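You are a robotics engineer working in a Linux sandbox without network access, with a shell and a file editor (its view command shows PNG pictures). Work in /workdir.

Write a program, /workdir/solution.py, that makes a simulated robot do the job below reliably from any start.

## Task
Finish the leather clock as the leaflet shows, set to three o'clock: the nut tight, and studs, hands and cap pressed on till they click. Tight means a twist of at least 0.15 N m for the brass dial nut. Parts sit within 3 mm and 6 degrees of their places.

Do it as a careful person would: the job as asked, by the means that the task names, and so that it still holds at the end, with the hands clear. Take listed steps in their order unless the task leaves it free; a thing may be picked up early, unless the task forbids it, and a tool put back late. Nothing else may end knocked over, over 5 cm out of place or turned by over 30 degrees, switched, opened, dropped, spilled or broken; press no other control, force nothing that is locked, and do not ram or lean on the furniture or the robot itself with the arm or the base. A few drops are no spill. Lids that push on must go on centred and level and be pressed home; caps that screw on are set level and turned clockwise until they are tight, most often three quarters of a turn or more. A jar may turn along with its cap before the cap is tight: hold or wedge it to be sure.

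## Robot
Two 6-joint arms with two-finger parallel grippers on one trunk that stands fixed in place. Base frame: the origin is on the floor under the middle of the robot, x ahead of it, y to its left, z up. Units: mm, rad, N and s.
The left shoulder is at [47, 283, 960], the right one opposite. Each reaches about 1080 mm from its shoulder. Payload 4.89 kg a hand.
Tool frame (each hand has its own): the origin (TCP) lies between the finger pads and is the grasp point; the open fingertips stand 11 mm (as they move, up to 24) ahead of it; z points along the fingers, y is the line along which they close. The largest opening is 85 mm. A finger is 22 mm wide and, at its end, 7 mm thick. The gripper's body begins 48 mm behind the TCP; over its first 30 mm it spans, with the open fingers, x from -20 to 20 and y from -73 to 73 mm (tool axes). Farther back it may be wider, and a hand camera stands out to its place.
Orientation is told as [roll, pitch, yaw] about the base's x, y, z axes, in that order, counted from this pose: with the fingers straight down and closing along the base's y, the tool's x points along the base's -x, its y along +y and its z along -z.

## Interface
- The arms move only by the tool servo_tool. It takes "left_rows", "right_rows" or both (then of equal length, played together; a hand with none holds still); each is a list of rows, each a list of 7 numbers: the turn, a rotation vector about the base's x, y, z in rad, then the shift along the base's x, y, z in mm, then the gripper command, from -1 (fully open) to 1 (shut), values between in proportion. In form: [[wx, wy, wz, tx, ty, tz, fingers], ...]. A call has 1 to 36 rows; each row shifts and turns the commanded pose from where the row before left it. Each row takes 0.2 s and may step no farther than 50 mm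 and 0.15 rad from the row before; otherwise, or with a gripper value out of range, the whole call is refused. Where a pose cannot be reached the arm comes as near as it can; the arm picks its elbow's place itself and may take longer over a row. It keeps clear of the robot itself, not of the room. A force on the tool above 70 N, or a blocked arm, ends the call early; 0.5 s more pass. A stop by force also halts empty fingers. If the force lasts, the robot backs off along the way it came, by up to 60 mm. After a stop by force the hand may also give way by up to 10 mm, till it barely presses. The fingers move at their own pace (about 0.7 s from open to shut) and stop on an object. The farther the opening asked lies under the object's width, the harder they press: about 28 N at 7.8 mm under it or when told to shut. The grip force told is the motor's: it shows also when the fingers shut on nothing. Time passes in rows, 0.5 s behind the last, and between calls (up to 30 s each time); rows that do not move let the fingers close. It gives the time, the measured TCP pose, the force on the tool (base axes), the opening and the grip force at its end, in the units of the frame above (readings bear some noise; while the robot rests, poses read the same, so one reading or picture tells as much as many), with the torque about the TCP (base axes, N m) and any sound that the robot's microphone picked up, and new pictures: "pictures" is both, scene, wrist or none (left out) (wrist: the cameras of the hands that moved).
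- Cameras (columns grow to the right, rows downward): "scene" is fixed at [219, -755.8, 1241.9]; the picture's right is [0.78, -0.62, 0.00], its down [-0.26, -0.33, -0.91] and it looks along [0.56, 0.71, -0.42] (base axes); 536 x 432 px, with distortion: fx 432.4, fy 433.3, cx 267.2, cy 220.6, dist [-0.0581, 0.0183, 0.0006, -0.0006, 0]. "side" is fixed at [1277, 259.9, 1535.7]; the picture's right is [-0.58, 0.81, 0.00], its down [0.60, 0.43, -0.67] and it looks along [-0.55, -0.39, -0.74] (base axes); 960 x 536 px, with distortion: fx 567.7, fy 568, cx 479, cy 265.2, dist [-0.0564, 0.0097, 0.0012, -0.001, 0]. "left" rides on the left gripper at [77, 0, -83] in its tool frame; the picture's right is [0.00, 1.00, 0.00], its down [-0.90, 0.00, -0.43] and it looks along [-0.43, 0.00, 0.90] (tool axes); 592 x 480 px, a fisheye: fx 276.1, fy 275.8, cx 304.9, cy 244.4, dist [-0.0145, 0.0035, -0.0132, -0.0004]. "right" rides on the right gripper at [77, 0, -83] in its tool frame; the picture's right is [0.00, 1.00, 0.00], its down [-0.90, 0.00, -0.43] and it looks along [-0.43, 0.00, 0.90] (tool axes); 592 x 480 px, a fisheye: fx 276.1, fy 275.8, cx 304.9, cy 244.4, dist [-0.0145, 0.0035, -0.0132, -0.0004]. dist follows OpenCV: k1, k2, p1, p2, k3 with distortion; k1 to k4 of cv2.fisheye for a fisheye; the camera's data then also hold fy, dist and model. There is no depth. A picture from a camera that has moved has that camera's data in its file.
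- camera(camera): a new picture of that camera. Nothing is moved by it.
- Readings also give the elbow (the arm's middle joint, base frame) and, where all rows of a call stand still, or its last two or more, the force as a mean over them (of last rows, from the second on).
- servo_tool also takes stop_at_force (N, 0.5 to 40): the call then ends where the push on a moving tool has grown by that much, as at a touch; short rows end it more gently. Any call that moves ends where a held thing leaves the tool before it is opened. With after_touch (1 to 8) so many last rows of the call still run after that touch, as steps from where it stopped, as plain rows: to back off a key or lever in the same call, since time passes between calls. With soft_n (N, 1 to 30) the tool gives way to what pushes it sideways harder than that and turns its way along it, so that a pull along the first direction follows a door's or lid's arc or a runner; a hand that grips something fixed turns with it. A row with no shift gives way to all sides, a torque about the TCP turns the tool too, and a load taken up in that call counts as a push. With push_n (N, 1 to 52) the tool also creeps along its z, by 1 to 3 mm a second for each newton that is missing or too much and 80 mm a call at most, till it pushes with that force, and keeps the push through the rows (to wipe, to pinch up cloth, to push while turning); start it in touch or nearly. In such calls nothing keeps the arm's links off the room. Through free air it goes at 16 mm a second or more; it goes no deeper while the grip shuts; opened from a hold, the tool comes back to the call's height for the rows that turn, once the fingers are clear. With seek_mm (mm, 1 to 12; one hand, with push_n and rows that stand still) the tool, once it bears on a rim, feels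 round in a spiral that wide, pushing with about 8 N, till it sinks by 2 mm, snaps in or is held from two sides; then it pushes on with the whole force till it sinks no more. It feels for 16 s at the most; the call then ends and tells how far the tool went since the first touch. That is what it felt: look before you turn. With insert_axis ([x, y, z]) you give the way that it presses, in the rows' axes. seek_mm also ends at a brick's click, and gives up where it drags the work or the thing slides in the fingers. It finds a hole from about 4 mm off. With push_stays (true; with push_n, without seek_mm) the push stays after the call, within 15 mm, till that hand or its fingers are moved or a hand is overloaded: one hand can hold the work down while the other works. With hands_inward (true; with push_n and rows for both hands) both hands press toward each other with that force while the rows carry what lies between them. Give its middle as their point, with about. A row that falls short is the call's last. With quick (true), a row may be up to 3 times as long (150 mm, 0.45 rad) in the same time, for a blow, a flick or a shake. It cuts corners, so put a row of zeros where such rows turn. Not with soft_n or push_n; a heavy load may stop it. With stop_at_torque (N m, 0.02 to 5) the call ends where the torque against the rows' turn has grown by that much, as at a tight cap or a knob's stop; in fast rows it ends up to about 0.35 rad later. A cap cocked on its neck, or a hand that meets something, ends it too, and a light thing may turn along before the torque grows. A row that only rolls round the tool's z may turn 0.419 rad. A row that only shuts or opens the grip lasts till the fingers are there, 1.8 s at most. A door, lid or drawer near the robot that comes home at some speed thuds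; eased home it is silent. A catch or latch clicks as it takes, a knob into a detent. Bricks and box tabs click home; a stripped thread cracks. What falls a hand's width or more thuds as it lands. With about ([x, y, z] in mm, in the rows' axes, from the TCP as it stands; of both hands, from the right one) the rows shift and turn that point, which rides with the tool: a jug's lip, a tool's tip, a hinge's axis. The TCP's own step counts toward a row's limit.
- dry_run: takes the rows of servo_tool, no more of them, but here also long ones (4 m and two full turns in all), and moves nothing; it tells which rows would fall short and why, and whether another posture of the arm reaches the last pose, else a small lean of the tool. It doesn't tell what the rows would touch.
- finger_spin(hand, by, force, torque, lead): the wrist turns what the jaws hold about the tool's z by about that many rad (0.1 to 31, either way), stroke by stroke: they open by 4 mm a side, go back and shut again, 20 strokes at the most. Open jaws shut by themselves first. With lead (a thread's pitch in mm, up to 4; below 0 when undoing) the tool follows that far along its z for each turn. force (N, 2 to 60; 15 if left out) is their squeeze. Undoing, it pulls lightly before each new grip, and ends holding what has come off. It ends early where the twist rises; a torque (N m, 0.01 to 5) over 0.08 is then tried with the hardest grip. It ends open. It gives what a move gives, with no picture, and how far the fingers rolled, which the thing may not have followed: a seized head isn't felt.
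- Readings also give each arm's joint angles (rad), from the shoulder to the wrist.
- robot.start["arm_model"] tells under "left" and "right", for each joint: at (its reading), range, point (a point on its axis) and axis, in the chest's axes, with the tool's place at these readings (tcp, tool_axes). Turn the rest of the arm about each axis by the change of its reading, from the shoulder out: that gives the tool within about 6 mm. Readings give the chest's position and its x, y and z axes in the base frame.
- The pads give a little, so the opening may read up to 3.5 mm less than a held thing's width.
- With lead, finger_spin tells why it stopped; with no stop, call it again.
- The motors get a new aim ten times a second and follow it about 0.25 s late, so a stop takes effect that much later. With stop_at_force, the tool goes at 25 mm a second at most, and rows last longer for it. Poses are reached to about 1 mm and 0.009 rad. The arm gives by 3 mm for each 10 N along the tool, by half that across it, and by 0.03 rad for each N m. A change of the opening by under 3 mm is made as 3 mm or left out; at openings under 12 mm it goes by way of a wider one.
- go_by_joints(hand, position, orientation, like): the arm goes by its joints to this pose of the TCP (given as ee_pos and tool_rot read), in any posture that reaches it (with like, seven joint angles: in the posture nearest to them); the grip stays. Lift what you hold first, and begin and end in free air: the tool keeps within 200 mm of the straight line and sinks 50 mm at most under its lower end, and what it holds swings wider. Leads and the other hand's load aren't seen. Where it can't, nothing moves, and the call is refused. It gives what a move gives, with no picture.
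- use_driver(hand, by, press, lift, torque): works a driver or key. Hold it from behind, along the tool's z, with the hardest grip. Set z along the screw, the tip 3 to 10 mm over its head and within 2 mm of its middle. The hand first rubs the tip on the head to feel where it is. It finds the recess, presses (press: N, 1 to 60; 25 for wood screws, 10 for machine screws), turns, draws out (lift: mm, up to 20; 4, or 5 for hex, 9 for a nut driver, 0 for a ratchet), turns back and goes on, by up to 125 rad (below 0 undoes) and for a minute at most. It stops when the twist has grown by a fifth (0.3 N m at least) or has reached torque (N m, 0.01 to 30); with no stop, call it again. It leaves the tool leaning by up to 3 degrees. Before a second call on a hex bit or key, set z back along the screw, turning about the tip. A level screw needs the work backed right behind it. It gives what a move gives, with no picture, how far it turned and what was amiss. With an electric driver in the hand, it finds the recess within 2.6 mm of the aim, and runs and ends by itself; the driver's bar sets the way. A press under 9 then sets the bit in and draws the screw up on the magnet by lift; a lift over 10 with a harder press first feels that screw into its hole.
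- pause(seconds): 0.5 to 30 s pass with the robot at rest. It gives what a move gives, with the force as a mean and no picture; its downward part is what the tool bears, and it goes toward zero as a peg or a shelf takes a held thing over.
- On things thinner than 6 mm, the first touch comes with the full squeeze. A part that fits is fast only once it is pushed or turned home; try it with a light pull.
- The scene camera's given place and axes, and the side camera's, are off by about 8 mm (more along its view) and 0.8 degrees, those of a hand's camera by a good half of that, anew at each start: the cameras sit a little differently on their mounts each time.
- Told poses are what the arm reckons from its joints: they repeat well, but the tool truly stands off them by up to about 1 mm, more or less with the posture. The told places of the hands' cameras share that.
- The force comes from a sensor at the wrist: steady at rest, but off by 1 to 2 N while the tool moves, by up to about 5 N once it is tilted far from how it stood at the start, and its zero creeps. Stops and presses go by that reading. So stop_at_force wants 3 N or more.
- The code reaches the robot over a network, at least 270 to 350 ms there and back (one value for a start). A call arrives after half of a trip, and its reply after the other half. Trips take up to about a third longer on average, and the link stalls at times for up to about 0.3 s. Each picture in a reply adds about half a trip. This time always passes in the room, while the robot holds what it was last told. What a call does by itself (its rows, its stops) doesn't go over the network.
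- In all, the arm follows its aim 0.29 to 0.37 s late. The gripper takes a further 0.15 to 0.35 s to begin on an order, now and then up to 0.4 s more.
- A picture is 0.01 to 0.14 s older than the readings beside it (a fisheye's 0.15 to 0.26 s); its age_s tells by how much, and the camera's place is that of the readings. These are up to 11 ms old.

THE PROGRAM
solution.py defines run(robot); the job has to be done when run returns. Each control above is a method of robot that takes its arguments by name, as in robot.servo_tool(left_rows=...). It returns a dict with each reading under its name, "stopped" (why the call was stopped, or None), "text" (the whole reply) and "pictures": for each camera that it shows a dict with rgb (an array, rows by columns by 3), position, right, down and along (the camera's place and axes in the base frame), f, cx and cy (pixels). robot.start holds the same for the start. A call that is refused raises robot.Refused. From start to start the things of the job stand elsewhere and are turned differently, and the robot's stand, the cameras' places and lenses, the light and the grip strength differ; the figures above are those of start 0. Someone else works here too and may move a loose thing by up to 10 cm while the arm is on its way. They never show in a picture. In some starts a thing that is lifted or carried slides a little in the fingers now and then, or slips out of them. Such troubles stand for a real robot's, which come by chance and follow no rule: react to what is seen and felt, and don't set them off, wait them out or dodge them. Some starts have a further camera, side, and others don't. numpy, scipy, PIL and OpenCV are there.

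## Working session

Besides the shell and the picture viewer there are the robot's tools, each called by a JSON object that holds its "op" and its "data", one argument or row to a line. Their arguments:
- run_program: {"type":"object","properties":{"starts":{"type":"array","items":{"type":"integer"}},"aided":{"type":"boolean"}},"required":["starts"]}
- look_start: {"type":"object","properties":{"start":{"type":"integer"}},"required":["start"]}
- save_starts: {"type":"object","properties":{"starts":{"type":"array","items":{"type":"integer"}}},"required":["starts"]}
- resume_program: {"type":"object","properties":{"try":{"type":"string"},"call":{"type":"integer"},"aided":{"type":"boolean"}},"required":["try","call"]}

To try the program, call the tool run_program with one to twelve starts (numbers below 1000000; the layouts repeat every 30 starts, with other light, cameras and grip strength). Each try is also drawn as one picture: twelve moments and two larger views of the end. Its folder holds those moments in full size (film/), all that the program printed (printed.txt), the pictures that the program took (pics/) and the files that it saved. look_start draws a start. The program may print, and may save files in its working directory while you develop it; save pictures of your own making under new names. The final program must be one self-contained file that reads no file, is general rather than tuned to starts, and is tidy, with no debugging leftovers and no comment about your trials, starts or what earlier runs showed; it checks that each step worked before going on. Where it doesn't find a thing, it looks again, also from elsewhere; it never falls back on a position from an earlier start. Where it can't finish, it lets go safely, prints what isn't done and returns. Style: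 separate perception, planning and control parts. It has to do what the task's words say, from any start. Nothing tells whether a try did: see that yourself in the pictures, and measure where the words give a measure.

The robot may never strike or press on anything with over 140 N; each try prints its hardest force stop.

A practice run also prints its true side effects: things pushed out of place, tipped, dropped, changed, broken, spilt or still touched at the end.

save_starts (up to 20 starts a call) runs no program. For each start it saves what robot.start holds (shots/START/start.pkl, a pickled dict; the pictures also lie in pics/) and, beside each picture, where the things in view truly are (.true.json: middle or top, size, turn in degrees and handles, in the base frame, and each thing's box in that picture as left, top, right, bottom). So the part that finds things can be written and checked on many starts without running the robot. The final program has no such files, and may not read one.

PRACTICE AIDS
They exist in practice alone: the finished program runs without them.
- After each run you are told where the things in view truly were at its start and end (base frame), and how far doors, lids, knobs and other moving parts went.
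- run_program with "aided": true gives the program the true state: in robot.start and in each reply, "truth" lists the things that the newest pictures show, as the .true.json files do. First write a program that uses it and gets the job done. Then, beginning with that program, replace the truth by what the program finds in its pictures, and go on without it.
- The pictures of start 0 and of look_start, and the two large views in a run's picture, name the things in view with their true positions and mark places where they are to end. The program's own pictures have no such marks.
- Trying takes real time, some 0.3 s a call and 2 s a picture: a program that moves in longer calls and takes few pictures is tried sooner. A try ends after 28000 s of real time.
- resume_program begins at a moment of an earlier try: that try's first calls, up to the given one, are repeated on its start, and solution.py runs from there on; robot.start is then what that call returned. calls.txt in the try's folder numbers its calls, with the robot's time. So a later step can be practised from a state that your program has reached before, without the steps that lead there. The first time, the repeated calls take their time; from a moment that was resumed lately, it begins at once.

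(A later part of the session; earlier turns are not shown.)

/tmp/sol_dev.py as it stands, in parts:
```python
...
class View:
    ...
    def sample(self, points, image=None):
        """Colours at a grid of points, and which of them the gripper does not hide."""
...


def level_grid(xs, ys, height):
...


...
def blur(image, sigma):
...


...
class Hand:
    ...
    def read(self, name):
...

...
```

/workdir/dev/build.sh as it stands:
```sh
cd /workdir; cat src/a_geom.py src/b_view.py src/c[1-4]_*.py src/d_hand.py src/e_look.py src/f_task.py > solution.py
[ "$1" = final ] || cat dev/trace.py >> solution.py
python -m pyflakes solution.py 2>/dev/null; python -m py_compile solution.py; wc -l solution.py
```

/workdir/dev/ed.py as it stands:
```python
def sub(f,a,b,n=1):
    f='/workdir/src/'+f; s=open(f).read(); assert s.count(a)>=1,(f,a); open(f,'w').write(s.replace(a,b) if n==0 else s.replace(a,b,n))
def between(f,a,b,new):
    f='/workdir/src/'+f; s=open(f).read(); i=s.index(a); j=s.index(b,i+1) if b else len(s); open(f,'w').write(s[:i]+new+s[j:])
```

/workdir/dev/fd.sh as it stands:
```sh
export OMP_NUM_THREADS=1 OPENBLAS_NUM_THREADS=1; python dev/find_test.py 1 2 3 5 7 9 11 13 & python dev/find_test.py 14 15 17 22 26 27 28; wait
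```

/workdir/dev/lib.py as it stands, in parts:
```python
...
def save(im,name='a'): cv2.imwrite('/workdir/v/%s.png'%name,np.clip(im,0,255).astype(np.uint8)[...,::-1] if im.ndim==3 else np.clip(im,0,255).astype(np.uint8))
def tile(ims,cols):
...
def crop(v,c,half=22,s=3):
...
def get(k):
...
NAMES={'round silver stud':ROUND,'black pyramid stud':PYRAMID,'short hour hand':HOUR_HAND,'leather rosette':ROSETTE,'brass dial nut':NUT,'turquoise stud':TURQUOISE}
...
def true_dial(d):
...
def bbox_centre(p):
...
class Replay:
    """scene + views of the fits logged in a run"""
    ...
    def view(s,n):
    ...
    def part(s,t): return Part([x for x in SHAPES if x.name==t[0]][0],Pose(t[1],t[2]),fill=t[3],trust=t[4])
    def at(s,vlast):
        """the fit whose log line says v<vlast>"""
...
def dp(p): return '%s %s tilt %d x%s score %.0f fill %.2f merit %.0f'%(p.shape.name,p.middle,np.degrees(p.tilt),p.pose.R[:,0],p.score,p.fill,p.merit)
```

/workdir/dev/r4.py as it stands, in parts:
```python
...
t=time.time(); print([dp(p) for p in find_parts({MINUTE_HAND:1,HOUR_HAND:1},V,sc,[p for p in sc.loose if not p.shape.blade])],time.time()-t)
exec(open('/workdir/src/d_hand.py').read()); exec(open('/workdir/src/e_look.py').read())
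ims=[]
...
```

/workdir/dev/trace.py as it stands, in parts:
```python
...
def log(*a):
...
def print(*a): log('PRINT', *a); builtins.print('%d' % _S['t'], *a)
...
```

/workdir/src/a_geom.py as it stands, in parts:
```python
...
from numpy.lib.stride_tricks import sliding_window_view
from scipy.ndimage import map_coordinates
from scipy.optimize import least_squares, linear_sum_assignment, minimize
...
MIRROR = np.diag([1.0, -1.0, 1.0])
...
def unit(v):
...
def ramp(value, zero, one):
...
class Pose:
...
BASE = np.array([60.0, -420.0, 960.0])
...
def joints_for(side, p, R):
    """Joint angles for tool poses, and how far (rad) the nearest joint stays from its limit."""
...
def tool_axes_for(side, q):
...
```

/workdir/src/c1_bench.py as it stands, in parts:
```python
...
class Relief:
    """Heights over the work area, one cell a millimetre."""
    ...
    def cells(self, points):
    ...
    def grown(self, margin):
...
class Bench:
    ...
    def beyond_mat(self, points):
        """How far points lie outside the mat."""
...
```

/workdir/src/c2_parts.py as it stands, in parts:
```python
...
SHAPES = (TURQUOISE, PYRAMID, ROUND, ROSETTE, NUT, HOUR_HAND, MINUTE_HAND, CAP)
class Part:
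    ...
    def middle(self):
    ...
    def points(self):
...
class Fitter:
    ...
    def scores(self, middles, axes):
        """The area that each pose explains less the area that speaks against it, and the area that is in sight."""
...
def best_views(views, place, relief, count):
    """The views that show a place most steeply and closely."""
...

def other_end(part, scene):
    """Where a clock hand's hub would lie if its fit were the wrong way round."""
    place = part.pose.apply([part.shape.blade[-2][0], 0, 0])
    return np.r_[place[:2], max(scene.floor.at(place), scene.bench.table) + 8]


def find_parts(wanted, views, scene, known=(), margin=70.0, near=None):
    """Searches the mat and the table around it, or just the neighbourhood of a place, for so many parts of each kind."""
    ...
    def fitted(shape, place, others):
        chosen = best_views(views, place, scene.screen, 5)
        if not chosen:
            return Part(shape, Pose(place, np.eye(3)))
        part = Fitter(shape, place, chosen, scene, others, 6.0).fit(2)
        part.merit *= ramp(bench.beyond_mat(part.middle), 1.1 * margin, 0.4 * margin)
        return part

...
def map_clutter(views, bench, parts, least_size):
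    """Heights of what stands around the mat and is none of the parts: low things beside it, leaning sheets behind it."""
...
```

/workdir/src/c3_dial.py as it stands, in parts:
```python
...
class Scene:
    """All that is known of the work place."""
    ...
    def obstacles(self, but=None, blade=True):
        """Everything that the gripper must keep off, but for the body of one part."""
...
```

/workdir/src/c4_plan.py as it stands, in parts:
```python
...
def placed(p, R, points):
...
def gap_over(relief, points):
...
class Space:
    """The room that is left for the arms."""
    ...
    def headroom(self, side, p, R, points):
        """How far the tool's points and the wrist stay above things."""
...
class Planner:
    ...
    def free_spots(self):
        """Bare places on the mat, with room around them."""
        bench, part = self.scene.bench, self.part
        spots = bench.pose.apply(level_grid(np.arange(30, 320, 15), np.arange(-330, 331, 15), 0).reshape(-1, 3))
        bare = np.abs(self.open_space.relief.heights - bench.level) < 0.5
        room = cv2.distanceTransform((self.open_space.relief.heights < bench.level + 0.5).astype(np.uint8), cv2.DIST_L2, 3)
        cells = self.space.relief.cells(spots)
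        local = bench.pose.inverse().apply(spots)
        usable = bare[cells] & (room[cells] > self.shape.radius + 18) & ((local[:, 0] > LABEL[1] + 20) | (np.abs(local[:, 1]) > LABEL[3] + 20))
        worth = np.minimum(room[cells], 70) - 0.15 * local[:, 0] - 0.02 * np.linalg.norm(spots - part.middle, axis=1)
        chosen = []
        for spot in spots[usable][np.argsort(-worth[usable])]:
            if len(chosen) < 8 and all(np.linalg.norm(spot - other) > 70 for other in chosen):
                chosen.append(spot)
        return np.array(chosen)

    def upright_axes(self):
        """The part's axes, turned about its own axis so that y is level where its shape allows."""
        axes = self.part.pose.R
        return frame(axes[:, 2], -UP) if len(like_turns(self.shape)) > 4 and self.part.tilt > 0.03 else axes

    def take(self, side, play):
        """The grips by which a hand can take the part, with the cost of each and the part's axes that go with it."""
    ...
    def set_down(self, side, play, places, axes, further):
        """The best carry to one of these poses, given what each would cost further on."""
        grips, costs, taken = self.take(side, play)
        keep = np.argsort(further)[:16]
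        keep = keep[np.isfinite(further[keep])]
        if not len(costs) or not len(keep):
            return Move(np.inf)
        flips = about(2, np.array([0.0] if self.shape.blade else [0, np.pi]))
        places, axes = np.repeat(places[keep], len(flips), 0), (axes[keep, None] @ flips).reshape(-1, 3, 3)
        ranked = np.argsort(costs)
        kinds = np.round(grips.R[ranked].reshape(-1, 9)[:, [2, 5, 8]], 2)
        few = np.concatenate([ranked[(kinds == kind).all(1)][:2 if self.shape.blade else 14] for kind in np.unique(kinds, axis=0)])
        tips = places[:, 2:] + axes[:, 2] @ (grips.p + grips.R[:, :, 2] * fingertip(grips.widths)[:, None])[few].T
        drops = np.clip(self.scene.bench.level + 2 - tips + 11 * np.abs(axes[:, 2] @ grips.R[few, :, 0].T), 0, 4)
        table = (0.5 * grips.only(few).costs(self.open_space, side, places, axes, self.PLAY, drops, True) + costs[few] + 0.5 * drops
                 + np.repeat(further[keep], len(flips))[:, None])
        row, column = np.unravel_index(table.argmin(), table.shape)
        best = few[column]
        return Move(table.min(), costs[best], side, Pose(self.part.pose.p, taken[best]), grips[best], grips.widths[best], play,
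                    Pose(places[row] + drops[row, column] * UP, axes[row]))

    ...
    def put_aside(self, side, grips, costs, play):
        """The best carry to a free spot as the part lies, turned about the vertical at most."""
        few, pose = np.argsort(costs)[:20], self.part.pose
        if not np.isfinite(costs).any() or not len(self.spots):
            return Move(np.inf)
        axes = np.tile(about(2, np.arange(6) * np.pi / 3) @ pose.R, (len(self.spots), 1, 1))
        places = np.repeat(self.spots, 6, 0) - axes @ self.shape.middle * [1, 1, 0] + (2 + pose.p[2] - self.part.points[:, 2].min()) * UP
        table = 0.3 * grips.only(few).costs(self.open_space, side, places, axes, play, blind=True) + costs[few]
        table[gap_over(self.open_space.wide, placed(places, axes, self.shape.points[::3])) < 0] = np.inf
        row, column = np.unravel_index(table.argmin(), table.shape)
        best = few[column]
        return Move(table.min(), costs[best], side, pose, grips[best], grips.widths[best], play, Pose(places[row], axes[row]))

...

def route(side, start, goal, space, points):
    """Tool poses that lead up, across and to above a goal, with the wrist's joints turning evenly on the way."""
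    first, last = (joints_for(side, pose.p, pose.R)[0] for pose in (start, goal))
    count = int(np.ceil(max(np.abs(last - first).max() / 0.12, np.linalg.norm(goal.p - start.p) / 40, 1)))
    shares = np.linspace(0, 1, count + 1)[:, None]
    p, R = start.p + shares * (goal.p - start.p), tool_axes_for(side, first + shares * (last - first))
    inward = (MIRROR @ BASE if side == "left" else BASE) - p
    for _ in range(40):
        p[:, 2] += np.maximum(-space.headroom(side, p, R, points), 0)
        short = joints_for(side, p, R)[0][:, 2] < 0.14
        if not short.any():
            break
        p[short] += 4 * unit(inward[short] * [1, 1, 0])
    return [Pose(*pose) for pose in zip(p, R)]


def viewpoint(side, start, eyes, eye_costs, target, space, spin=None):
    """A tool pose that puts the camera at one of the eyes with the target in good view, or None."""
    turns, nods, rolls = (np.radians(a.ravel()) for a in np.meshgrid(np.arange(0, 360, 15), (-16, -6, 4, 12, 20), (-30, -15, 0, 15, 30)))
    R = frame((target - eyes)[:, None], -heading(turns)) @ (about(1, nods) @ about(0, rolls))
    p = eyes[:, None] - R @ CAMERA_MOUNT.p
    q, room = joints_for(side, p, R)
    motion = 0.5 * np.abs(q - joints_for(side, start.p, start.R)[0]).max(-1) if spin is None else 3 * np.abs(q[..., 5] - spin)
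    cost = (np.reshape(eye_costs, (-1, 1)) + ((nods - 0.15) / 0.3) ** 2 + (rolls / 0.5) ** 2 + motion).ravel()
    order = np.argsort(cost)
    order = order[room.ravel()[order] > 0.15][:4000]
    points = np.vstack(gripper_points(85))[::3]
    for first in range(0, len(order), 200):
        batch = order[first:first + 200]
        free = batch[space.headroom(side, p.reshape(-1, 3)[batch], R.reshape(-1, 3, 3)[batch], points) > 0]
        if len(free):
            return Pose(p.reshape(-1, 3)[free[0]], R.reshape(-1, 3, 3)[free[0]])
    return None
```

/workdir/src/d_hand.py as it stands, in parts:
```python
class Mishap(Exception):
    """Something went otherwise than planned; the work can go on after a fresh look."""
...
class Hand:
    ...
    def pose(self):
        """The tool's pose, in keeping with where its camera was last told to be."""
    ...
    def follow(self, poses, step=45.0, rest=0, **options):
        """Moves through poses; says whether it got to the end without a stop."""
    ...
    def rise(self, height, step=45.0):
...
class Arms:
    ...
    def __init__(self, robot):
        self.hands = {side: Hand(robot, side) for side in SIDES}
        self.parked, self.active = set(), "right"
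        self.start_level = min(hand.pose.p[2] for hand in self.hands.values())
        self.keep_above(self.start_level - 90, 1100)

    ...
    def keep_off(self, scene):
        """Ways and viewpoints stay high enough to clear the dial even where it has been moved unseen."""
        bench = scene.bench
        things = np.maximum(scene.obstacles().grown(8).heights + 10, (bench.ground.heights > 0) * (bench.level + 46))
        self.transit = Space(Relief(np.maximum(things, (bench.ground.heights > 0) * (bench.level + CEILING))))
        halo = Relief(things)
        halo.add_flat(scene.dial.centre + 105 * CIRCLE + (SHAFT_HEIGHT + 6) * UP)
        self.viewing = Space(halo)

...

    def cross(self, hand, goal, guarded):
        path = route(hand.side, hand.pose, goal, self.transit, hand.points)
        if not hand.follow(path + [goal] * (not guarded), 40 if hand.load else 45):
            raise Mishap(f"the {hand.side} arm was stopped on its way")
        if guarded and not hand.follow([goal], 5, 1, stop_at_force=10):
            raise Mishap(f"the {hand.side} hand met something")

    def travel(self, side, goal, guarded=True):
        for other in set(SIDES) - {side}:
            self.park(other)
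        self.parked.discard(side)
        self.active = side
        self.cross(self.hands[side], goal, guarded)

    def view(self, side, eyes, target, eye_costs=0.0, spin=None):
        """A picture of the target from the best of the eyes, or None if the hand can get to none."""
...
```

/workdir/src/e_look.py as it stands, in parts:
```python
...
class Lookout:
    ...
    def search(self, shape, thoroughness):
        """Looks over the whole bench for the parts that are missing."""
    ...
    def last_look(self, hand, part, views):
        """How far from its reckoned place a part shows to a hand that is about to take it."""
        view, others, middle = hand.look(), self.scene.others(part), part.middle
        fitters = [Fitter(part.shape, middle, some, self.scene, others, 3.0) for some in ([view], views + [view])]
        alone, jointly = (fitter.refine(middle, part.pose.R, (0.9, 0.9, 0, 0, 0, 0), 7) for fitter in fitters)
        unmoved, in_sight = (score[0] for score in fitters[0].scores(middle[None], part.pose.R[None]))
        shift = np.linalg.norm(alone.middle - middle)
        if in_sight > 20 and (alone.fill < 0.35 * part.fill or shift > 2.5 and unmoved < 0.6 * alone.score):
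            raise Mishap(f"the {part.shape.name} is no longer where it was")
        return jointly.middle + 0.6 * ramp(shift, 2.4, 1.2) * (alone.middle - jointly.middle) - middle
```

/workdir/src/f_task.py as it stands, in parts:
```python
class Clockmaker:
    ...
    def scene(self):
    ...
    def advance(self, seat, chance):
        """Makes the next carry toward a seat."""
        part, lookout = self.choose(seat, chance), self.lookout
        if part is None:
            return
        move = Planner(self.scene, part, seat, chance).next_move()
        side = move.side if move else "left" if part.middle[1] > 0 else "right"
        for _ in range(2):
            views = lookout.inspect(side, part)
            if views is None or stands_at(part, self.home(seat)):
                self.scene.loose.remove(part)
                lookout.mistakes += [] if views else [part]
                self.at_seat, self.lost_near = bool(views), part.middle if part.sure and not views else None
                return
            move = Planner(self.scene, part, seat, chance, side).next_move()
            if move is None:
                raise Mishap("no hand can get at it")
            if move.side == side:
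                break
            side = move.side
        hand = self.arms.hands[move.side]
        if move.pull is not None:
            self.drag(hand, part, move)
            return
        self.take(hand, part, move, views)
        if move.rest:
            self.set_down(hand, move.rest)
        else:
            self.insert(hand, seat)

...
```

```bash
cd /workdir && cat dev/lib.py; grep -c "no longer" runs/02[3-5]*/log.txt; sh dev/build.sh; (sh dev/fd.sh > /tmp/fd.txt 2>&1 &) ; grep -B3 "no longer" runs/02[3-5]*/log.txt | grep -v "^--" | cut -c1-170 | grep -E "fit|PRINT" | head -60
```

```text
import pickle,glob,os,time,sys
for _f in sorted(glob.glob('/workdir/src/[abc]*_*.py')): exec(compile(open(_f).read(),_f,'exec'))
sys.path.insert(0,'/workdir/dev')
from truth import things
np.set_printoptions(precision=2,suppress=True,linewidth=170)
IDENT=Pose(np.zeros(3),np.eye(3))
def save(im,name='a'): cv2.imwrite('/workdir/v/%s.png'%name,np.clip(im,0,255).astype(np.uint8)[...,::-1] if im.ndim==3 else np.clip(im,0,255).astype(np.uint8))
def tile(ims,cols):
    ims=list(ims); h=max(i.shape[0] for i in ims); w=max(i.shape[1] for i in ims)
    ims=[np.pad(i if i.ndim==3 else np.dstack([i]*3),((0,h-i.shape[0]),(0,w-i.shape[1]),(0,0))) for i in ims]
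    while len(ims)%cols: ims.append(ims[0]*0)
    return np.vstack([np.hstack(ims[i:i+cols]) for i in range(0,len(ims),cols)])
def mosaic0(views,xs,ys,z,p=8):
    G=level_grid(xs,ys,z); num=0;den=1e-12
    for v in views:
        c,ok=v.sample(G); d=v.pose.p-G; w=ok*(d[...,2]/np.linalg.norm(d,axis=-1))**p/(d[...,2]/200)**4
        num=num+c*w[...,None]; den=den+w
    return num/den[...,None]
KS=[1,2,3,5,7,9,11,13,14,15,17,22,26,27,28]
def closeups(D):
    out={}
    for d in D:
        if d['tag']=='close': out.setdefault(tuple(d['thing']['centre']),[]).append(d)
    res=[]
    for c,ds in out.items():
        t0=ds[0]['thing']; t=min([t for t in ds[1]['truth'] if t['name']==t0['name']] or [t0],key=lambda t:np.linalg.norm(np.array(t['centre'])-c))
        res.append((t,[d['view'] for d in ds]))
    return res
def crop(v,c,half=22,s=3):
    c=np.array(c,float); R=frame(c-v.pose.p,np.array([0,-1.,0])); a=np.arange(-half,half,1/s)
    return v.sample(c+a[None,:,None]*R[:,0]+a[:,None,None]*R[:,1])[0]
def get(k):
    D,cal=pickle.load(open('/workdir/dev/cache%d.pkl'%k,'rb'))
    cal={s:(Pose(*cal[s][:2]),cal[s][2]) for s in SIDES}
    for d in D: d['view']=View(d['pic'],d['width'],cal[d['side']][0])
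    for s in SIDES:
        t=mat_tint([d['view'] for d in D if d['side']==s and d['tag']=='cal'],cal[s][1])
        for d in D:
            if d['side']==s: d['view'].tint=t
    return D,cal
NAMES={'round silver stud':ROUND,'black pyramid stud':PYRAMID,'short hour hand':HOUR_HAND,'leather rosette':ROSETTE,'brass dial nut':NUT,'turquoise stud':TURQUOISE}
def scene(k):
    D,cal=get(k); V=[d['view'] for d in D if d['tag']=='survey']
    B=Bench(find_mat(V,cal['left'][1][2]-30),V)
    return D,cal,V,B
def true_dial(d):
    t=[t for t in d['truth'] if t['name']=='leather clock dial']
    if not t: return None
    a=np.radians(t[0]['yaw']+90); return Dial(np.r_[t[0]['centre'][:2],773.4]-11*heading(a),a)
def bbox_centre(p):
    s=p.shape; return p.pose.apply((s.points.min(0)+s.points.max(0))/2)
def overlay(v,part,c,half=22,s=3):
    c=np.array(c,float); R=frame(c-v.pose.p,np.array([0,-1.,0])); im=np.ascontiguousarray(crop(v,c,half,s))
    P=part.points; n=part.shape.normals@part.pose.R.T; ray=P-v.pose.p
    q=(v.pose.p+ray*(((c-v.pose.p)@R[:,2])/(ray@R[:,2]))[:,None]-c)@R[:,:2]; q=((q+half)*s).astype(np.float32)
    z=part.shape.points[:,2]; x=part.shape.points[:,0]
    for m,col in (((z>=0)&(x<=part.shape.radius+.1),(255,0,0)),(z<0,(0,0,255)),(x>part.shape.radius+.1,(0,0,255))):
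        if m.any(): cv2.polylines(im,[np.round(cv2.convexHull(q[m])).astype(np.int32)],True,col,1)
    return im
def run_views(r):
    out=[]
    for d in pickle.load(open('/workdir/runs/%s/views.pkl'%r,'rb')):
        out.append(d)
    return out
def mkview(d):
    p,R=d['told']; pic=dict(rgb=cv2.imdecode(d['jpg'],1),f=d['f'][0],fy=d['f'][1],cx=d['c'][0],cy=d['c'][1],dist=d['dist'],position=p,right=R[:,0],down=R[:,1],along=R[:,2])
    return View(pic,d['width'],Pose(*d['mount']),d['tint'])
class Replay:
    """scene + views of the fits logged in a run"""
    def __init__(s,run):
        s.D=run_views(run); s.F,s.maps=pickle.load(open('/workdir/runs/%s/fits.pkl'%run,'rb')); s.V={}
    def view(s,n):
        if n not in s.V: s.V[n]=mkview(s.D[n])
        return s.V[n]
    def part(s,t): return Part([x for x in SHAPES if x.name==t[0]][0],Pose(t[1],t[2]),fill=t[3],trust=t[4])
    def at(s,vlast):
        """the fit whose log line says v<vlast>"""
        return [f for f in s.F if f['views'] and f['views'][-1]==vlast-1 and f['leeway']>5][0]
    def scene(s,f):
        st=f['state']; B=Bench.__new__(Bench); B.pose=Pose(*st['mat']); B.level=B.pose.p[2]; B.table=B.level-MAT_THICKNESS; B.table_edge=st['edge']
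        B.ground=Relief(np.repeat((B.table*(Relief.XS>=B.table_edge))[:,None],len(Relief.YS),1))
        for block in (MAT,RAIL)+BOARDS: B.ground.add_flat(B.pose.apply(corners_of(block)))
        B.clutter,B.sheets=[cv2.resize(m.astype(np.float32),None,fx=2,fy=2,interpolation=0) for m in s.maps]
        d=Dial(*st['dial']); d.fitted=[([x for x in SHAPES if x.name==n][0],Pose(p,R)) for n,p,R in st['fitted']]
        sc=Scene(B,d); sc.loose=[s.part(t) for t in st['loose']]
        me=[p for p in sc.loose if np.allclose(p.pose.p,f['part'][1])]
        return sc,(me[0] if me else s.part(f['part'])),[s.view(n) for n in f['views']]
def dp(p): return '%s %s tilt %d x%s score %.0f fill %.2f merit %.0f'%(p.shape.name,p.middle,np.degrees(p.tilt),p.pose.R[:,0],p.score,p.fill,p.merit)
runs/023_start0/log.txt:1
runs/023_start1/log.txt:0
runs/023_start11/log.txt:0
runs/023_start12/log.txt:0
runs/023_start19/log.txt:1
runs/023_start2/log.txt:2
runs/023_start4/log.txt:12
runs/023_start7/log.txt:1
runs/025_start31/log.txt:5
runs/025_start34/log.txt:2
runs/025_start35/log.txt:1
runs/025_start42/log.txt:0
runs/025_start50/log.txt:0
runs/025_start52/log.txt:1
runs/025_start56/log.txt:0
runs/025_start57/log.txt:4
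2284 solution.py
runs/023_start0/log.txt-  198 c83   fit turquoise stud [653.5 173.3 758.4] tilt 0 b9 fill 0.63 merit 222 moved 0.5 truth d[-0.5 -0.3  0.6] tilt 0 v40
runs/023_start0/log.txt:  206 c86 PRINT turquoise stud at 12 o'clock: the turquoise stud is no longer where it was; trying again
runs/023_start19/log.txt-  532 c231   fit pyramid stud [ 949.2 -294.5  757.8] tilt 0 b75 fill 0.81 merit 337 moved 0.2 truth d[0.8 0.5 0.4] tilt 0 v74
runs/023_start19/log.txt:  541 c234 PRINT pyramid stud at 9 o'clock: the pyramid stud is no longer where it was; trying again
runs/023_start2/log.txt-  975 c389   fit round stud [695.8 -78.  781.9] tilt 127 b96 fill 0.38 merit 13 moved 9.1 truth d[-38.2 -28.9 -32.3] tilt 90 v107
runs/023_start2/log.txt:  991 c392 PRINT round stud at 4 o'clock: the round stud is no longer where it was; trying again
runs/023_start2/log.txt- 1283 c498   fit round stud [723.   10.4 781.1] tilt 126 b-132 fill 0.32 merit 10 moved 2.8 truth d[ -67.2 -122.8  -31.5] tilt 90 v143
runs/023_start2/log.txt: 1294 c501 PRINT round stud at 4 o'clock: the round stud is no longer where it was; trying again
runs/023_start4/log.txt- 2403 c977   fit round stud [ 501.2 -375.   742.6] tilt 123 b-126 fill 0.46 merit 11 moved 12.3 truth d[ 359.8 -136.7    7.2] tilt 90 v345
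runs/023_start4/log.txt: 2416 c980 PRINT round stud at 10 o'clock: the round stud is no longer where it was; trying again
runs/023_start4/log.txt- 2475 c1001   fit round stud [ 505.4 -599.1  743. ] tilt 130 b-166 fill 0.52 merit 14 moved 15.8 truth d[354.6  89.4   6.4] tilt 90 v356
runs/023_start4/log.txt: 2494 c1005 PRINT round stud at 10 o'clock: the round stud is no longer where it was; trying again
runs/023_start4/log.txt- 2598 c1049   fit round stud [ 542.8 -364.2  743.2] tilt 120 b-153 fill 0.62 merit 20 moved 30.2 truth d[ 317.1 -146.4    6.8] tilt 90 v379
runs/023_start4/log.txt: 2608 c1052 PRINT round stud at 10 o'clock: the round stud is no longer where it was; trying again
runs/023_start4/log.txt- 2932 c1180   fit round stud [ 533.6 -387.7  742.3] tilt 124 b-177 fill 0.60 merit 20 moved 8.5 truth d[ 326.1 -121.5    7.5] tilt 90 v444
runs/023_start4/log.txt: 2938 c1183 PRINT round stud at 10 o'clock: the round stud is no longer where it was; trying again
runs/023_start4/log.txt- 3049 c1227   fit round stud [ 537.3 -379.6  742.2] tilt 123 b-156 fill 0.63 merit 11 moved 9.0 truth d[ 322.7 -130.8    7.6] tilt 90 v467
runs/023_start4/log.txt: 3061 c1230 PRINT round stud at 10 o'clock: the round stud is no longer where it was; trying again
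runs/023_start4/log.txt- 3077 c1238   fit round stud [ 541.2 -372.8  742.1] tilt 121 b-163 fill 0.63 merit 17 moved 7.8 truth d[ 318.6 -137.2    7.7] tilt 90 v472
runs/023_start4/log.txt: 3084 c1241 PRINT round stud at 10 o'clock: the round stud is no longer where it was; trying again
runs/023_start4/log.txt- 3176 c1270   fit round stud [ 560.2 -366.   743.5] tilt 128 b-93 fill 0.45 merit 11 moved 20.2 truth d[ 302.6 -146.1    6. ] tilt 90 v486
runs/023_start4/log.txt: 3183 c1273 PRINT round stud at 10 o'clock: the round stud is no longer where it was; trying again
runs/023_start4/log.txt- 3232 c1293   fit round stud [ 549.9 -553.1  742.5] tilt 117 b-155 fill 1.02 merit 42 moved 30.0 truth d[309.9  42.7   7.6] tilt 90 v497
runs/023_start4/log.txt: 3247 c1296 PRINT round stud at 10 o'clock: the round stud is no longer where it was; trying again
runs/023_start4/log.txt- 3372 c1342   fit round stud [ 499.1 -603.7  742.2] tilt 130 b18 fill 0.51 merit 12 moved 15.4 truth d[366.8  95.7   7.2] tilt 90 v520
runs/023_start4/log.txt: 3388 c1345 PRINT round stud at 10 o'clock: the round stud is no longer where it was; trying again
runs/023_start4/log.txt- 3405 c1353   fit round stud [ 554.5 -137.9  742.8] tilt 137 b24 fill 0.52 merit 9 moved 12.8 truth d[195.9  80.   29.2] tilt 0 v525
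runs/023_start4/log.txt: 3412 c1356 PRINT round stud at 10 o'clock: the round stud is no longer where it was; trying again
runs/023_start4/log.txt- 3428 c1364   fit round stud [ 557.3 -128.   742.1] tilt 137 b25 fill 0.54 merit 11 moved 10.3 truth d[193.2  70.2  29.9] tilt 0 v530
runs/023_start4/log.txt: 3437 c1367 PRINT round stud at 10 o'clock: the round stud is no longer where it was; trying again
runs/023_start4/log.txt- 3550 c1407   fit round stud [ 503.1 -325.6  743.2] tilt 129 b-164 fill 0.52 merit 8 moved 10.8 truth d[241.9 265.8  29.3] tilt 0 v546
runs/023_start4/log.txt: 3557 c1410 PRINT round stud at 10 o'clock: the round stud is no longer where it was; trying again
runs/023_start7/log.txt-  412 c172   fit pyramid stud [ 925.8 -301.7  758. ] tilt 0 b0 fill 0.87 merit 365 moved 0.4 truth d[-0.8  0.7  0.1] tilt 0 v58
runs/023_start7/log.txt:  422 c175 PRINT pyramid stud at 9 o'clock: the pyramid stud is no longer where it was; trying again
runs/025_start31/log.txt- 1095 c454   fit round stud [ 810.1 -358.9  750.9] tilt 150 b92 fill 0.85 merit 103 moved 1.9 truth d[-0.2 -2.2 -0.4] tilt 166 v121
runs/025_start31/log.txt: 1104 c457 PRINT round stud at 7 o'clock: the round stud is no longer where it was; trying again
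runs/025_start31/log.txt- 1556 c645   fit round stud [ 809.4 -358.7  750.6] tilt 149 b94 fill 0.91 merit 107 moved 0.7 truth d[ 0.4 -2.3 -0.1] tilt 166 v159
runs/025_start31/log.txt: 1562 c648 PRINT round stud at 10 o'clock: the round stud is no longer where it was; trying again
runs/025_start31/log.txt- 1579 c656   fit round stud [ 811.  -359.4  751.2] tilt 149 b69 fill 0.82 merit 96 moved 1.7 truth d[-0.2 -1.7 -0.6] tilt 166 v164
runs/025_start31/log.txt: 1587 c659 PRINT round stud at 10 o'clock: the round stud is no longer where it was; trying again
runs/025_start31/log.txt- 1603 c667   fit round stud [ 810.9 -359.4  751.2] tilt 149 b67 fill 0.78 merit 93 moved 0.1 truth d[-0.1 -1.8 -0.6] tilt 166 v169
runs/025_start31/log.txt: 1611 c670 PRINT round stud at 10 o'clock: the round stud is no longer where it was; trying again
runs/025_start31/log.txt- 1786 c740   fit round stud [ 665.6 -454.1  750.5] tilt 159 b55 fill 0.97 merit 175 moved 1.4 truth d[-0.8 -1.7 -0.3] tilt 180 v188
runs/025_start31/log.txt: 1798 c743 PRINT round stud at 11 o'clock: the round stud is no longer where it was; trying again
runs/025_start34/log.txt- 1343 c556   fit round stud [ 920.7 -477.7  751.9] tilt 90 b-82 fill 0.77 merit 111 moved 0.4 truth d[ 0.9 -0.3  0.1] tilt 90 v141
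runs/025_start34/log.txt: 1361 c559 PRINT round stud at 8 o'clock: the round stud is no longer where it was; trying again
runs/025_start34/log.txt- 1505 c616   fit round stud [ 920.5 -477.8  751.9] tilt 90 b-83 fill 0.67 merit 94 moved 0.2 truth d[ 1.  -0.2  0.1] tilt 90 v156
runs/025_start34/log.txt: 1521 c619 PRINT round stud at 10 o'clock: the round stud is no longer where it was; trying again
runs/025_start35/log.txt- 1400 c564   fit round stud [913.4 227.9 751.3] tilt 90 b-30 fill 0.81 merit 111 moved 0.3 truth d[1.1 0.  0.7] tilt 90 v140
runs/025_start35/log.txt: 1410 c567 PRINT round stud at 10 o'clock: the round stud is no longer where it was; trying again
runs/025_start52/log.txt- 1994 c878   fit round stud [658.6 -95.2 752.1] tilt 90 b-64 fill 0.31 merit 19 moved 0.8 truth d[ 1.1 -1.4 -0.1] tilt 90 v267
runs/025_start52/log.txt: 2004 c881 PRINT round stud at 11 o'clock: the round stud is no longer where it was; trying again
runs/025_start57/log.txt-  202 c84   fit turquoise stud [989.6  77.  749.7] tilt 0 b-5 fill 0.85 merit 324 moved 0.5 truth d[ 0.4 -1.   0.3] tilt 0 v40
runs/025_start57/log.txt:  213 c87 PRINT turquoise stud at 12 o'clock: the turquoise stud is no longer where it was; trying again
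runs/025_start57/log.txt-  234 c97   fit turquoise stud [989.5  76.6 749.7] tilt 0 b-11 fill 0.88 merit 336 moved 0.4 truth d[ 0.5 -0.6  0.3] tilt 0 v46
runs/025_start57/log.txt:  244 c100 PRINT turquoise stud at 12 o'clock: the turquoise stud is no longer where it was; trying again
runs/025_start57/log.txt-  264 c110   fit turquoise stud [989.7  76.8 749.7] tilt 0 b-4 fill 0.88 merit 341 moved 0.2 truth d[ 0.3 -0.8  0.3] tilt 0 v52
runs/025_start57/log.txt:  274 c113 PRINT turquoise stud at 12 o'clock: the turquoise stud is no longer where it was; trying again
runs/025_start57/log.txt- 1671 c679   fit round stud [ 688.3 -381.9  751.5] tilt 90 b-4 fill 0.75 merit 111 moved 0.7 truth d[-1.3 -0.4  0.5] tilt 90 v177
runs/025_start57/log.txt: 1680 c682 PRINT round stud at 11 o'clock: the round stud is no longer where it was; trying again
```

```bash
cd /workdir && cat > dev/ll.py <<'EOF'
exec(open('/workdir/dev/lib.py').read())
import re
def contrast(view, c, r):
    st=np.arange(-r,r+.1,1.0); rgb,seen=view.sample(level_grid(c[0]+st,c[1]+st,c[2]))
    L=blur(np.log(rgb+15),1.0)
    return float(np.ptp(np.percentile(L[seen],(4,96),axis=0),axis=0).max()) if seen.sum()>50 else -1, seen.mean()
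for run in ['023_start0','023_start19','023_start7','025_start31','025_start34','025_start35','025_start52','025_start57']:
    R=Replay(run); lines=open('/workdir/runs/%s/log.txt'%run).read().split('\n'); last=None; good=[];bare=[]
    for l in lines:
        m=re.search(r'  fit .* v(\d+)$',l)
        if m: last=int(m.group(1))
        if 'no longer' in l or 'last look' in l:
            f=R.at(last); p=R.part(f['fit']); v=R.view(last); c=contrast(v,p.middle,p.shape.radius+2)
            if 'no longer' in l: print(run,last,p.shape.name,'%.2f seen %.2f'%c)
            else:
                good.append(c[0]); bare.append(contrast(v,p.middle+[0,45,0],p.shape.radius+2)[0])
            R.V={}
    print('   present min',np.sort(good)[:3],'bare',np.percentile(bare,(10,30,50,70)))
EOF
python dev/ll.py; cat /tmp/fd.txt
```

```text
023_start0 40 turquoise stud 0.16 seen 1.00
   present min [0.2  0.42 0.42] bare [0.03 0.04 0.07 0.21]
023_start19 74 pyramid stud 0.85 seen 1.00
   present min [0.42 0.44 0.45] bare [0.04 0.06 0.12 0.52]
023_start7 58 pyramid stud 0.88 seen 1.00
   present min [0.45 0.46 0.48] bare [-1.    0.05  0.06  0.16]
025_start31 121 round stud 1.11 seen 1.00
025_start31 159 round stud 0.93 seen 1.00
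025_start31 164 round stud 1.25 seen 1.00
025_start31 169 round stud 1.18 seen 1.00
025_start31 188 round stud 0.07 seen 1.00
   present min [0.4  0.49 0.52] bare [0.03 0.06 0.1  0.22]
025_start34 141 round stud 0.48 seen 1.00
025_start34 156 round stud 0.49 seen 1.00
   present min [0.34 0.4  0.41] bare [0.02 0.05 0.08 0.2 ]
025_start35 140 round stud 1.06 seen 1.00
   present min [0.26 0.26 0.36] bare [0.05 0.11 0.17 0.43]
025_start52 267 round stud 0.53 seen 1.00
   present min [0.32 0.44 0.46] bare [-0.9   0.04  0.07  0.14]
025_start57 40 turquoise stud 1.04 seen 1.00
025_start57 46 turquoise stud 0.95 seen 1.00
025_start57 52 turquoise stud 0.90 seen 1.00
025_start57 177 round stud 0.68 seen 1.00
   present min [0.44 0.46 0.46] bare [0.04 0.06 0.11 0.17]
```

```bash
cd /workdir && cat > /tmp/e1.py <<'EOF'
exec(open('/workdir/dev/ed.py').read())
between('e_look.py', '        unmoved, in_sight = (score', None, '') if False else None
s=open('/workdir/src/e_look.py').read()
i=s.index('        unmoved, in_sight = (score')
s=s[:i]+'''        unmoved = fitters[0].scores(middle[None], part.pose.R[None])[0][0]
        shift, plain = np.linalg.norm(alone.middle - middle), ramp(alone.fill / part.fill, 0.3, 0.5)
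        if not plain and looks_bare(view, part) or alone.fill > 0.8 * part.fill and shift > 2.5 and unmoved < 0.6 * alone.score:
            raise Mishap(f"the {part.shape.name} is no longer where it was")
        return jointly.middle + 0.6 * plain * ramp(shift, 2.4, 1.2) * (alone.middle - jointly.middle) - middle
'''
open('/workdir/src/e_look.py','w').write(s)
sub('c2_parts.py','def other_end(part, scene):','''def looks_bare(view, part):
    """Whether a picture shows nothing but even ground where a part should be."""
    steps = np.arange(-part.shape.radius - 2, part.shape.radius + 2)
    rgb, seen = view.sample(part.middle + level_grid(steps, steps, 0))
    return seen.all() and np.ptp(np.percentile(blur(np.log(rgb + 15), 1), (4, 96), (0, 1)), axis=0).max() < 0.24


def other_end(part, scene):''')

# low carry
s=open('/workdir/src/c4_plan.py').read()
i=s.index('def route('); j=s.index('def viewpoint(')
s=s[:i]+'''def route(side, start, goal, space, points, low=False):
    """Tool poses that lead up, across and to above a goal, with the wrist's joints turning evenly on the way.

    A low route follows the ground as closely as the space allows."""
    first, last = (joints_for(side, pose.p, pose.R)[0] for pose in (start, goal))
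    count = int(np.ceil(max(np.abs(last - first).max() / 0.12, np.linalg.norm(goal.p - start.p) / (10 if low else 40), 1)))
    shares = np.linspace(0, 1, count + 1)[:, None]
    p, R = start.p + shares * (goal.p - start.p), tool_axes_for(side, first + shares * (last - first))
    p[1:-1, 2] -= 200 * low
    inward = (MIRROR @ BASE if side == "left" else BASE) - p
    for _ in range(40):
        p[:, 2] += np.maximum(-space.headroom(side, p, R, points), 0)
        short = joints_for(side, p, R)[0][:, 2] < 0.14
        if not short.any():
            break
        p[short] += 4 * unit(inward[short] * [1, 1, 0])
    if low:
        p[:, 2] = maximum_filter1d(p[:, 2], 3)
    return [Pose(*pose) for pose in zip(p, R)]


'''+s[j:]
open('/workdir/src/c4_plan.py','w').write(s)
sub('a_geom.py','from scipy.ndimage import map_coordinates','from scipy.ndimage import map_coordinates, maximum_filter1d')
sub('c4_plan.py','''        chosen = []
        for spot in spots[usable][np.argsort(-worth[usable])]:
            if len(chosen) < 8 and all(np.linalg.norm(spot - other) > 70 for other in chosen):
                chosen.append(spot)
        return np.array(chosen)
''','''        chosen = []
        for order, count in ((np.argsort(-worth[usable]), 7), (np.argsort(self.exposure(spots[usable])), 9)):
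            for spot in spots[usable][order]:
                if len(chosen) < count and all(np.linalg.norm(spot - other) > 70 for other in chosen):
                    chosen.append(spot)
        return np.array(chosen)

    def exposure(self, places):
        """How much a carry to these places risks, by its length and by ending near the table's edge."""
        return (0.0015 * np.linalg.norm(places - self.part.middle, axis=-1)
                + 0.6 * ramp(places[..., 0] - self.scene.bench.table_edge, 130, 50))
''')
sub('c4_plan.py','''        grips, costs, taken = self.take(side, play)
        keep = np.argsort(further)[:16]
''','''        grips, costs, taken = self.take(side, play)
        further = further + self.exposure(places)
        keep = np.argsort(further)[:16]
''')
sub('c4_plan.py','''        table[gap_over(self.open_space.wide, placed(places, axes, self.shape.points[::3])) < 0] = np.inf
''','''        table += 3 * self.exposure(places)[:, None]
        table[gap_over(self.open_space.wide, placed(places, axes, self.shape.points[::3])) < 0] = np.inf
''')
sub('d_hand.py','''        self.parked, self.active = set(), "right"
''','''        self.parked, self.active, self.scene = set(), "right", None
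''')
sub('d_hand.py','''        bench = scene.bench
        things =''','''        self.scene, bench = scene, scene.bench
        things =''')
s=open('/workdir/src/d_hand.py').read()
i=s.index('    def cross('); j=s.index('    def travel(')
s=s[:i]+'''    def cross(self, hand, goal, guarded):
        if guarded and hand.load:
            self.carry(hand, goal)
        elif not hand.follow(route(hand.side, hand.pose, goal, self.transit, hand.points) + [goal] * (not guarded)):
            raise Mishap(f"the {hand.side} arm was stopped on its way")
        elif guarded and not hand.follow([goal], 5, 1, stop_at_force=10):
            raise Mishap(f"the {hand.side} hand met something")

    def carry(self, hand, goal):
        """Carries a part slowly and just above things, so that it would not fall far."""
        space = Space(Relief(np.maximum(self.scene.obstacles().grown(3).heights, self.scene.bench.level + 2) + 8))
        if not hand.follow(route(hand.side, hand.pose, goal, space, hand.points, True) + [goal], 12, 1, stop_at_force=12):
            raise Mishap(f"the {hand.side} hand was stopped as it carried it")

'''+s[j:]
open('/workdir/src/d_hand.py','w').write(s)
sub('f_task.py','''        self.scene.loose.remove(part)
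        hand.rise(25, 6)
''','''        self.scene.loose.remove(part)
''')
EOF
python /tmp/e1.py; cat /tmp/fd.txt; grep -n "follow" runs/025_start5*/log.txt | grep -v "follow [0-9]" | head -20
```

```text
runs/025_start50/log.txt:1:  107 c51     follow  err [-0.1 -0.1  2. ] tool [ 0.1 -0.1 -2. ] dF [-0.2  1.   0.5] 
runs/025_start50/log.txt:2:  114 c52     follow  err [ 1.4 -1.2  1.6] tool [ 0.5  1.8 -1.5] dF [ 0.  -0.7 -0.3] 
runs/025_start50/log.txt:19:  314 c139     follow  err [ 1.5  2.2 -0.3] tool [-1.5  2.2  0.3] dF [ 0.3  0.6 -0.5] 
runs/025_start50/log.txt:22:  375 c167     follow  err [ 0.6  1.3 -1.3] tool [ 1.  -0.5  1.6] dF [ 0.3 -1.4 -0.2] 
runs/025_start50/log.txt:29:  674 c322     follow  err [0.9 1.8 0.9] tool [-0.9  1.8 -0.9] dF [ 0.1  1.5 -1.1] 
runs/025_start52/log.txt:1:  106 c51     follow  err [ 1.2 -1.1  1.1] tool [-1.2 -1.1 -1.1] dF [ 0.2 -0.9  0. ] 
runs/025_start52/log.txt:79:  686 c299     follow  err [0.6 1.8 0.1] tool [-0.5  1.8 -0. ] dF [-0.4  0.   1.5] 
runs/025_start52/log.txt:156: 1341 c567     follow  err [-1.   1.6 -0.5] tool [1.  1.6 0.5] dF [-1.8  1.1  0.4] 
runs/025_start52/log.txt:184: 1569 c670     follow  err [1.2 0.7 1.3] tool [-1.2  0.7 -1.3] dF [-0.2 -0.3 -0.8] 
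runs/025_start52/log.txt:192: 1682 c719     follow  err [-1.3  0.7 -1.5] tool [-1.  -0.9  1.6] dF [ 2.8 -0.5  0.1] 
runs/025_start52/log.txt:193: 1719 c743     follow  err [ 1.3 -0.2  1.5] tool [-1.3 -0.2 -1.5] dF [-0.3 -0.6 -0.2] 
runs/025_start52/log.txt:198: 1875 c822     follow  err [ 1.1  1.3 -0.7] tool [-1.1  1.3  0.7] dF [ 0.  -0.7  0.3] 
runs/025_start52/log.txt:199: 1919 c847     follow  err [1.2 0.3 1.4] tool [-1.2  0.3 -1.4] dF [ 0.3 -1.1 -0.2] 
runs/025_start52/log.txt:200: 1926 c848     follow  err [-1.9 -1.2  0.2] tool [ 0.2  2.3 -0.2] dF [ 0.  -0.1  0.4] 
runs/025_start52/log.txt:210: 2079 c924     follow  err [ 1.3 -0.7 -1.5] tool [-1.3 -0.7  1.5] dF [-0.1 -0.6 -0.7] 
runs/025_start52/log.txt:213: 2142 c951     follow  err [-1.7 -0.7 -0.4] tool [ 1.7 -0.7  0.4] dF [-0.2 -0.2  0.4] 
runs/025_start52/log.txt:214: 2149 c952     follow  err [-0.2 -1.6  0.8] tool [-0.7  1.  -1.3] dF [ 0.7 -0.7 -0.3] 
runs/025_start52/log.txt:222: 2296 c1024     follow  err [ 0.2 -0.8 -2. ] tool [-0.6  0.7  1.9] dF [-0.2 -0.6  1. ] 
runs/025_start56/log.txt:1:   25 c10     follow  err [-0.6 -1.4  1.1] tool [-1.  -0.8 -1.3] dF [-1.5 -0.2 -0.4] 
runs/025_start56/log.txt:18:  301 c115     follow  err [2.  2.  0.2] tool [ 2.  -1.6  1.2] dF [ 0.4 -1.   0.8] 
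```

```bash
cd /workdir && sleep 200; cat /tmp/fd.txt; ps aux | grep find_test | head -3
```

```text
1 17 40s minfill 0.64 merit 103 [('MISS', 'round silver stud', [975.0, -221.0, 752.0])] [('min', 0, 0.87), ('nut', 0, 0.64), ('cap', 0, 0.81)]
14 17 42s minfill 0.47 merit 45 [] [('nut', 0, 0.94), ('min', 0, 1.05), ('cap', 0, 0.88)]
2 17 36s minfill 0.57 merit 83 [] [('nut', 2, 0.83), ('min', 0, 0.82), ('cap', 0, 0.79)]
15 17 36s minfill 0.63 merit 90 [] [('min', 0, 1.03), ('nut', 0, 0.64), ('cap', 0, 0.77)]
3 17 33s minfill 0.51 merit 53 [('MISS', 'short hour hand', [633.0, -145.0, 752.0])] [('nut', 6, 0.92), ('min', 1, 0.97), ('cap', 2, 0.51)]
17 17 36s minfill 0.54 merit 111 [] [('nut', 0, 0.91), ('min', 0, 0.95), ('cap', 0, 0.62)]
22 17 31s minfill 0.52 merit 51 [] [('nut', 30, 0.94), ('min', 0, 1.02), ('cap', 0, 0.68)]
5 17 37s minfill 0.58 merit 86 [] [('nut', 0, 0.89), ('min', 0, 0.95), ('cap', 0, 0.86)]
7 17 35s minfill 0.72 merit 80 [] [('nut', 0, 0.87), ('min', 8, 0.98), ('cap', 0, 0.85)]
26 17 37s minfill 0.50 merit 57 [] [('nut', 0, 0.8), ('min', 0, 1.03), ('cap', 0, 0.65)]
9 17 36s minfill 0.51 merit 52 [] [('nut', 0, 0.95), ('min', 0, 0.95), ('cap', 0, 0.7)]
27 17 36s minfill 0.57 merit 103 [] [('nut', 39, 0.96), ('min', 6, 0.74), ('cap', 0, 0.57)]
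agent     3546  0.0  0.0   4320  2656 ?        S    23:02   0:00 grep find_test
```

```bash
cd /workdir && cat dev/find_test.py; sleep 45; tail -3 /tmp/fd.txt
```

```text
exec(open('/workdir/dev/lib.py').read())
for k in [int(a) for a in sys.argv[1:]]:
    D,cal,V,B=scene(k); t0=time.time()
    S=[d for d in D if d['tag']=='survey']; dial=[true_dial(x) for x in S if true_dial(x)][-1]
    B.clutter,B.sheets=map_clutter(V,B,[],90); sc=Scene(B,dial)
    F=find_parts({s:s.count for s in SHAPES},V,sc); dt=time.time()-t0
    T=[t for t in things(k) if t['name'] in NAMES]; out=[]
    for t in T:
        c=[p for p in F if p.shape is NAMES[t['name']]]; p=min(c,key=lambda p:np.linalg.norm(bbox_centre(p)-t['centre'])) if c else None
        if p is None or np.linalg.norm(bbox_centre(p)-t['centre'])>8: out.append(('MISS',t['name'],t['centre']))
    print(k,len(F),'%.0fs'%dt,'minfill %.2f merit %d'%(min(p.fill for p in F),min(p.merit for p in F)),out,[(p.shape.name[:3],int(np.degrees(p.tilt)),round(float(p.fill),2)) for p in F if p.shape in(CAP,MINUTE_HAND,NUT)],flush=True)
11 17 34s minfill 0.62 merit 77 [('MISS', 'round silver stud', [985.0, 383.0, 743.0])] [('min', 0, 1.06), ('nut', 0, 0.88), ('cap', 0, 0.88)]
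28 17 38s minfill 0.61 merit 105 [] [('nut', 0, 0.93), ('min', 0, 0.92), ('cap', 0, 0.74)]
13 17 37s minfill 0.55 merit 58 [] [('nut', 0, 0.89), ('min', 0, 0.8), ('cap', 0, 0.7)]
```

```bash
cd /workdir && cat > /tmp/f2.py <<'EOF'
exec(open('/workdir/dev/lib.py').read())
for k in [int(a) for a in sys.argv[1:]]:
    D,cal,V,B=scene(k)
    S=[d for d in D if d['tag']=='survey']; dial=[true_dial(x) for x in S if true_dial(x)][-1]
    B.clutter,B.sheets=map_clutter(V,B,[],90); sc=Scene(B,dial)
    F=find_parts({s:s.count for s in SHAPES},V,sc)
    T=[t for d in S for t in d['truth'] if t['name'] in NAMES]
    for p in F:
        ts=[t for t in T if NAMES[t['name']] is p.shape]
        if ts:
            e=min(np.linalg.norm(bbox_centre(p)-t['centre']) for t in ts)
            T0=[t for t in things(k) if NAMES.get(t['name']) is p.shape]; e0=min(np.linalg.norm(bbox_centre(p)-t['centre']) for t in T0)
            if e0>6: print(k,dp(p),'err to survey-time truth %.1f'%e)
EOF
export OMP_NUM_THREADS=1 OPENBLAS_NUM_THREADS=1; python /tmp/f2.py 1 3 & python /tmp/f2.py 11; wait; sh dev/build.sh
```

```text
11 round stud [1047.87   77.7   742.96] tilt 90 x[-0.27 -0.03 -0.96] score 234 fill 1.38 merit 88 err to survey-time truth 101.2
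1 round stud [1040.2    37.3   743.29] tilt 90 x[ 0.01 -0.   -1.  ] score 226 fill 1.35 merit 125 err to survey-time truth 86.9
3 hour hand [ 622.99 -165.58  742.43] tilt 42 x[0.73 0.09 0.67] score 264 fill 1.01 merit 264 err to survey-time truth 20.5
2310 solution.py
```

```bash
cd /workdir && export OMP_NUM_THREADS=1 OPENBLAS_NUM_THREADS=1; sed "s#/workdir/src/#/workdir/src_bak_023/#" dev/lib.py > /tmp/lib_old.py; sed "s#/workdir/dev/lib.py#/tmp/lib_old.py#" /tmp/f2.py > /tmp/f2o.py; python /tmp/f2o.py 1 3 & 
cat > /tmp/f3.py <<'EOF'
exec(open('/workdir/dev/lib.py').read())
ims=[]
for k,cs in ((1,[(975,-221,752),(1040,37,743)]),(3,[(633,-145,752)]),(11,[(985,383,743),(1048,78,743)])):
    D,cal,V,B=scene(k)
    S=[d for d in D if d['tag']=='survey']; dial=[true_dial(x) for x in S if true_dial(x)][-1]
    B.clutter,B.sheets=map_clutter(V,B,[],90); sc=Scene(B,dial)
    for c in cs:
        c=np.array(c,float); vs=best_views(V,c,sc.screen,4); print(k,c,len(vs),B.beyond_mat(c), B.sheets[sc.screen.cells(c)])
        ims+=[crop(v,c,45,2) for v in vs]+[np.zeros((180,180,3))]*(4-len(vs))
save(tile(ims,4))
EOF
python /tmp/f3.py; wait
```

```text
1 [ 975. -221.  752.] 3 0.0 0.0
1 [1040.   37.  743.] 1 38.52756081042162 0.0
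3 [ 633. -145.  752.] 4 0.0 0.0
11 [985. 383. 743.] 4 55.59516074689026 0.0
11 [1048.   78.  743.] 1 49.456494428587575 0.0
1 round stud [1040.2    37.3   743.29] tilt 90 x[ 0.01 -0.   -1.  ] score 226 fill 1.35 merit 125 err to survey-time truth 86.9
3 hour hand [ 622.99 -165.58  742.43] tilt 42 x[0.73 0.09 0.67] score 264 fill 1.01 merit 264 err to survey-time truth 20.5
```

View /workdir/v/a.png

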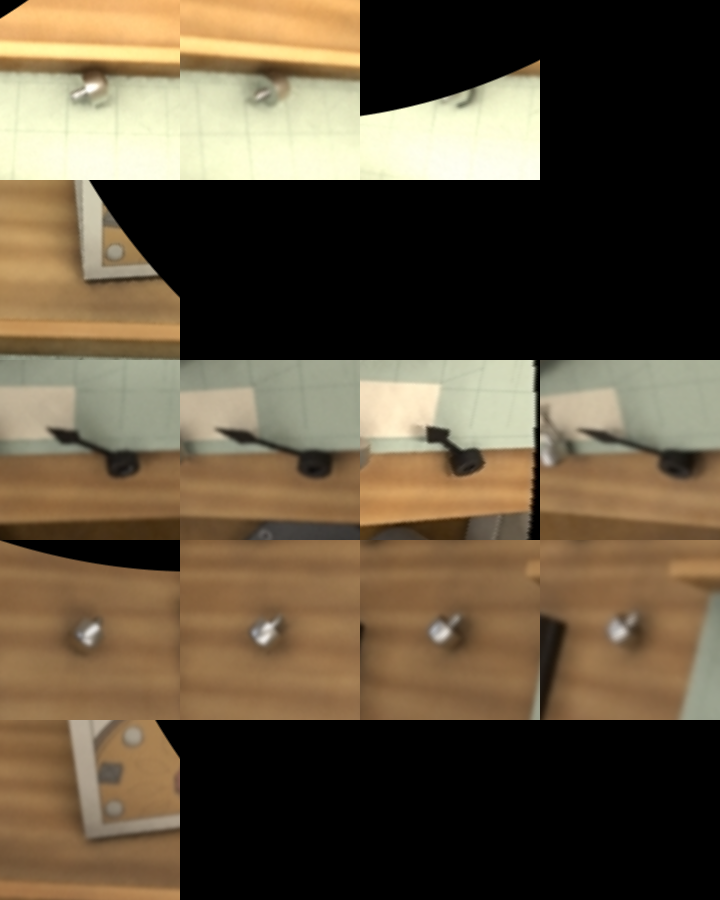

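```bash
cd /workdir && cat > /tmp/e2.py <<'EOF'
exec(open('/workdir/dev/ed.py').read())
sub('c2_parts.py','''        part.merit *= ramp(bench.beyond_mat(part.middle), 1.1 * margin, 0.4 * margin)
''','''        part.merit *= ramp(bench.beyond_mat(part.middle), 1.1 * margin, 0.4 * margin) * ramp(len(chosen), 0.7, 2.5)
''')
EOF
python /tmp/e2.py; sh dev/build.sh
```

```text
2310 solution.py
```

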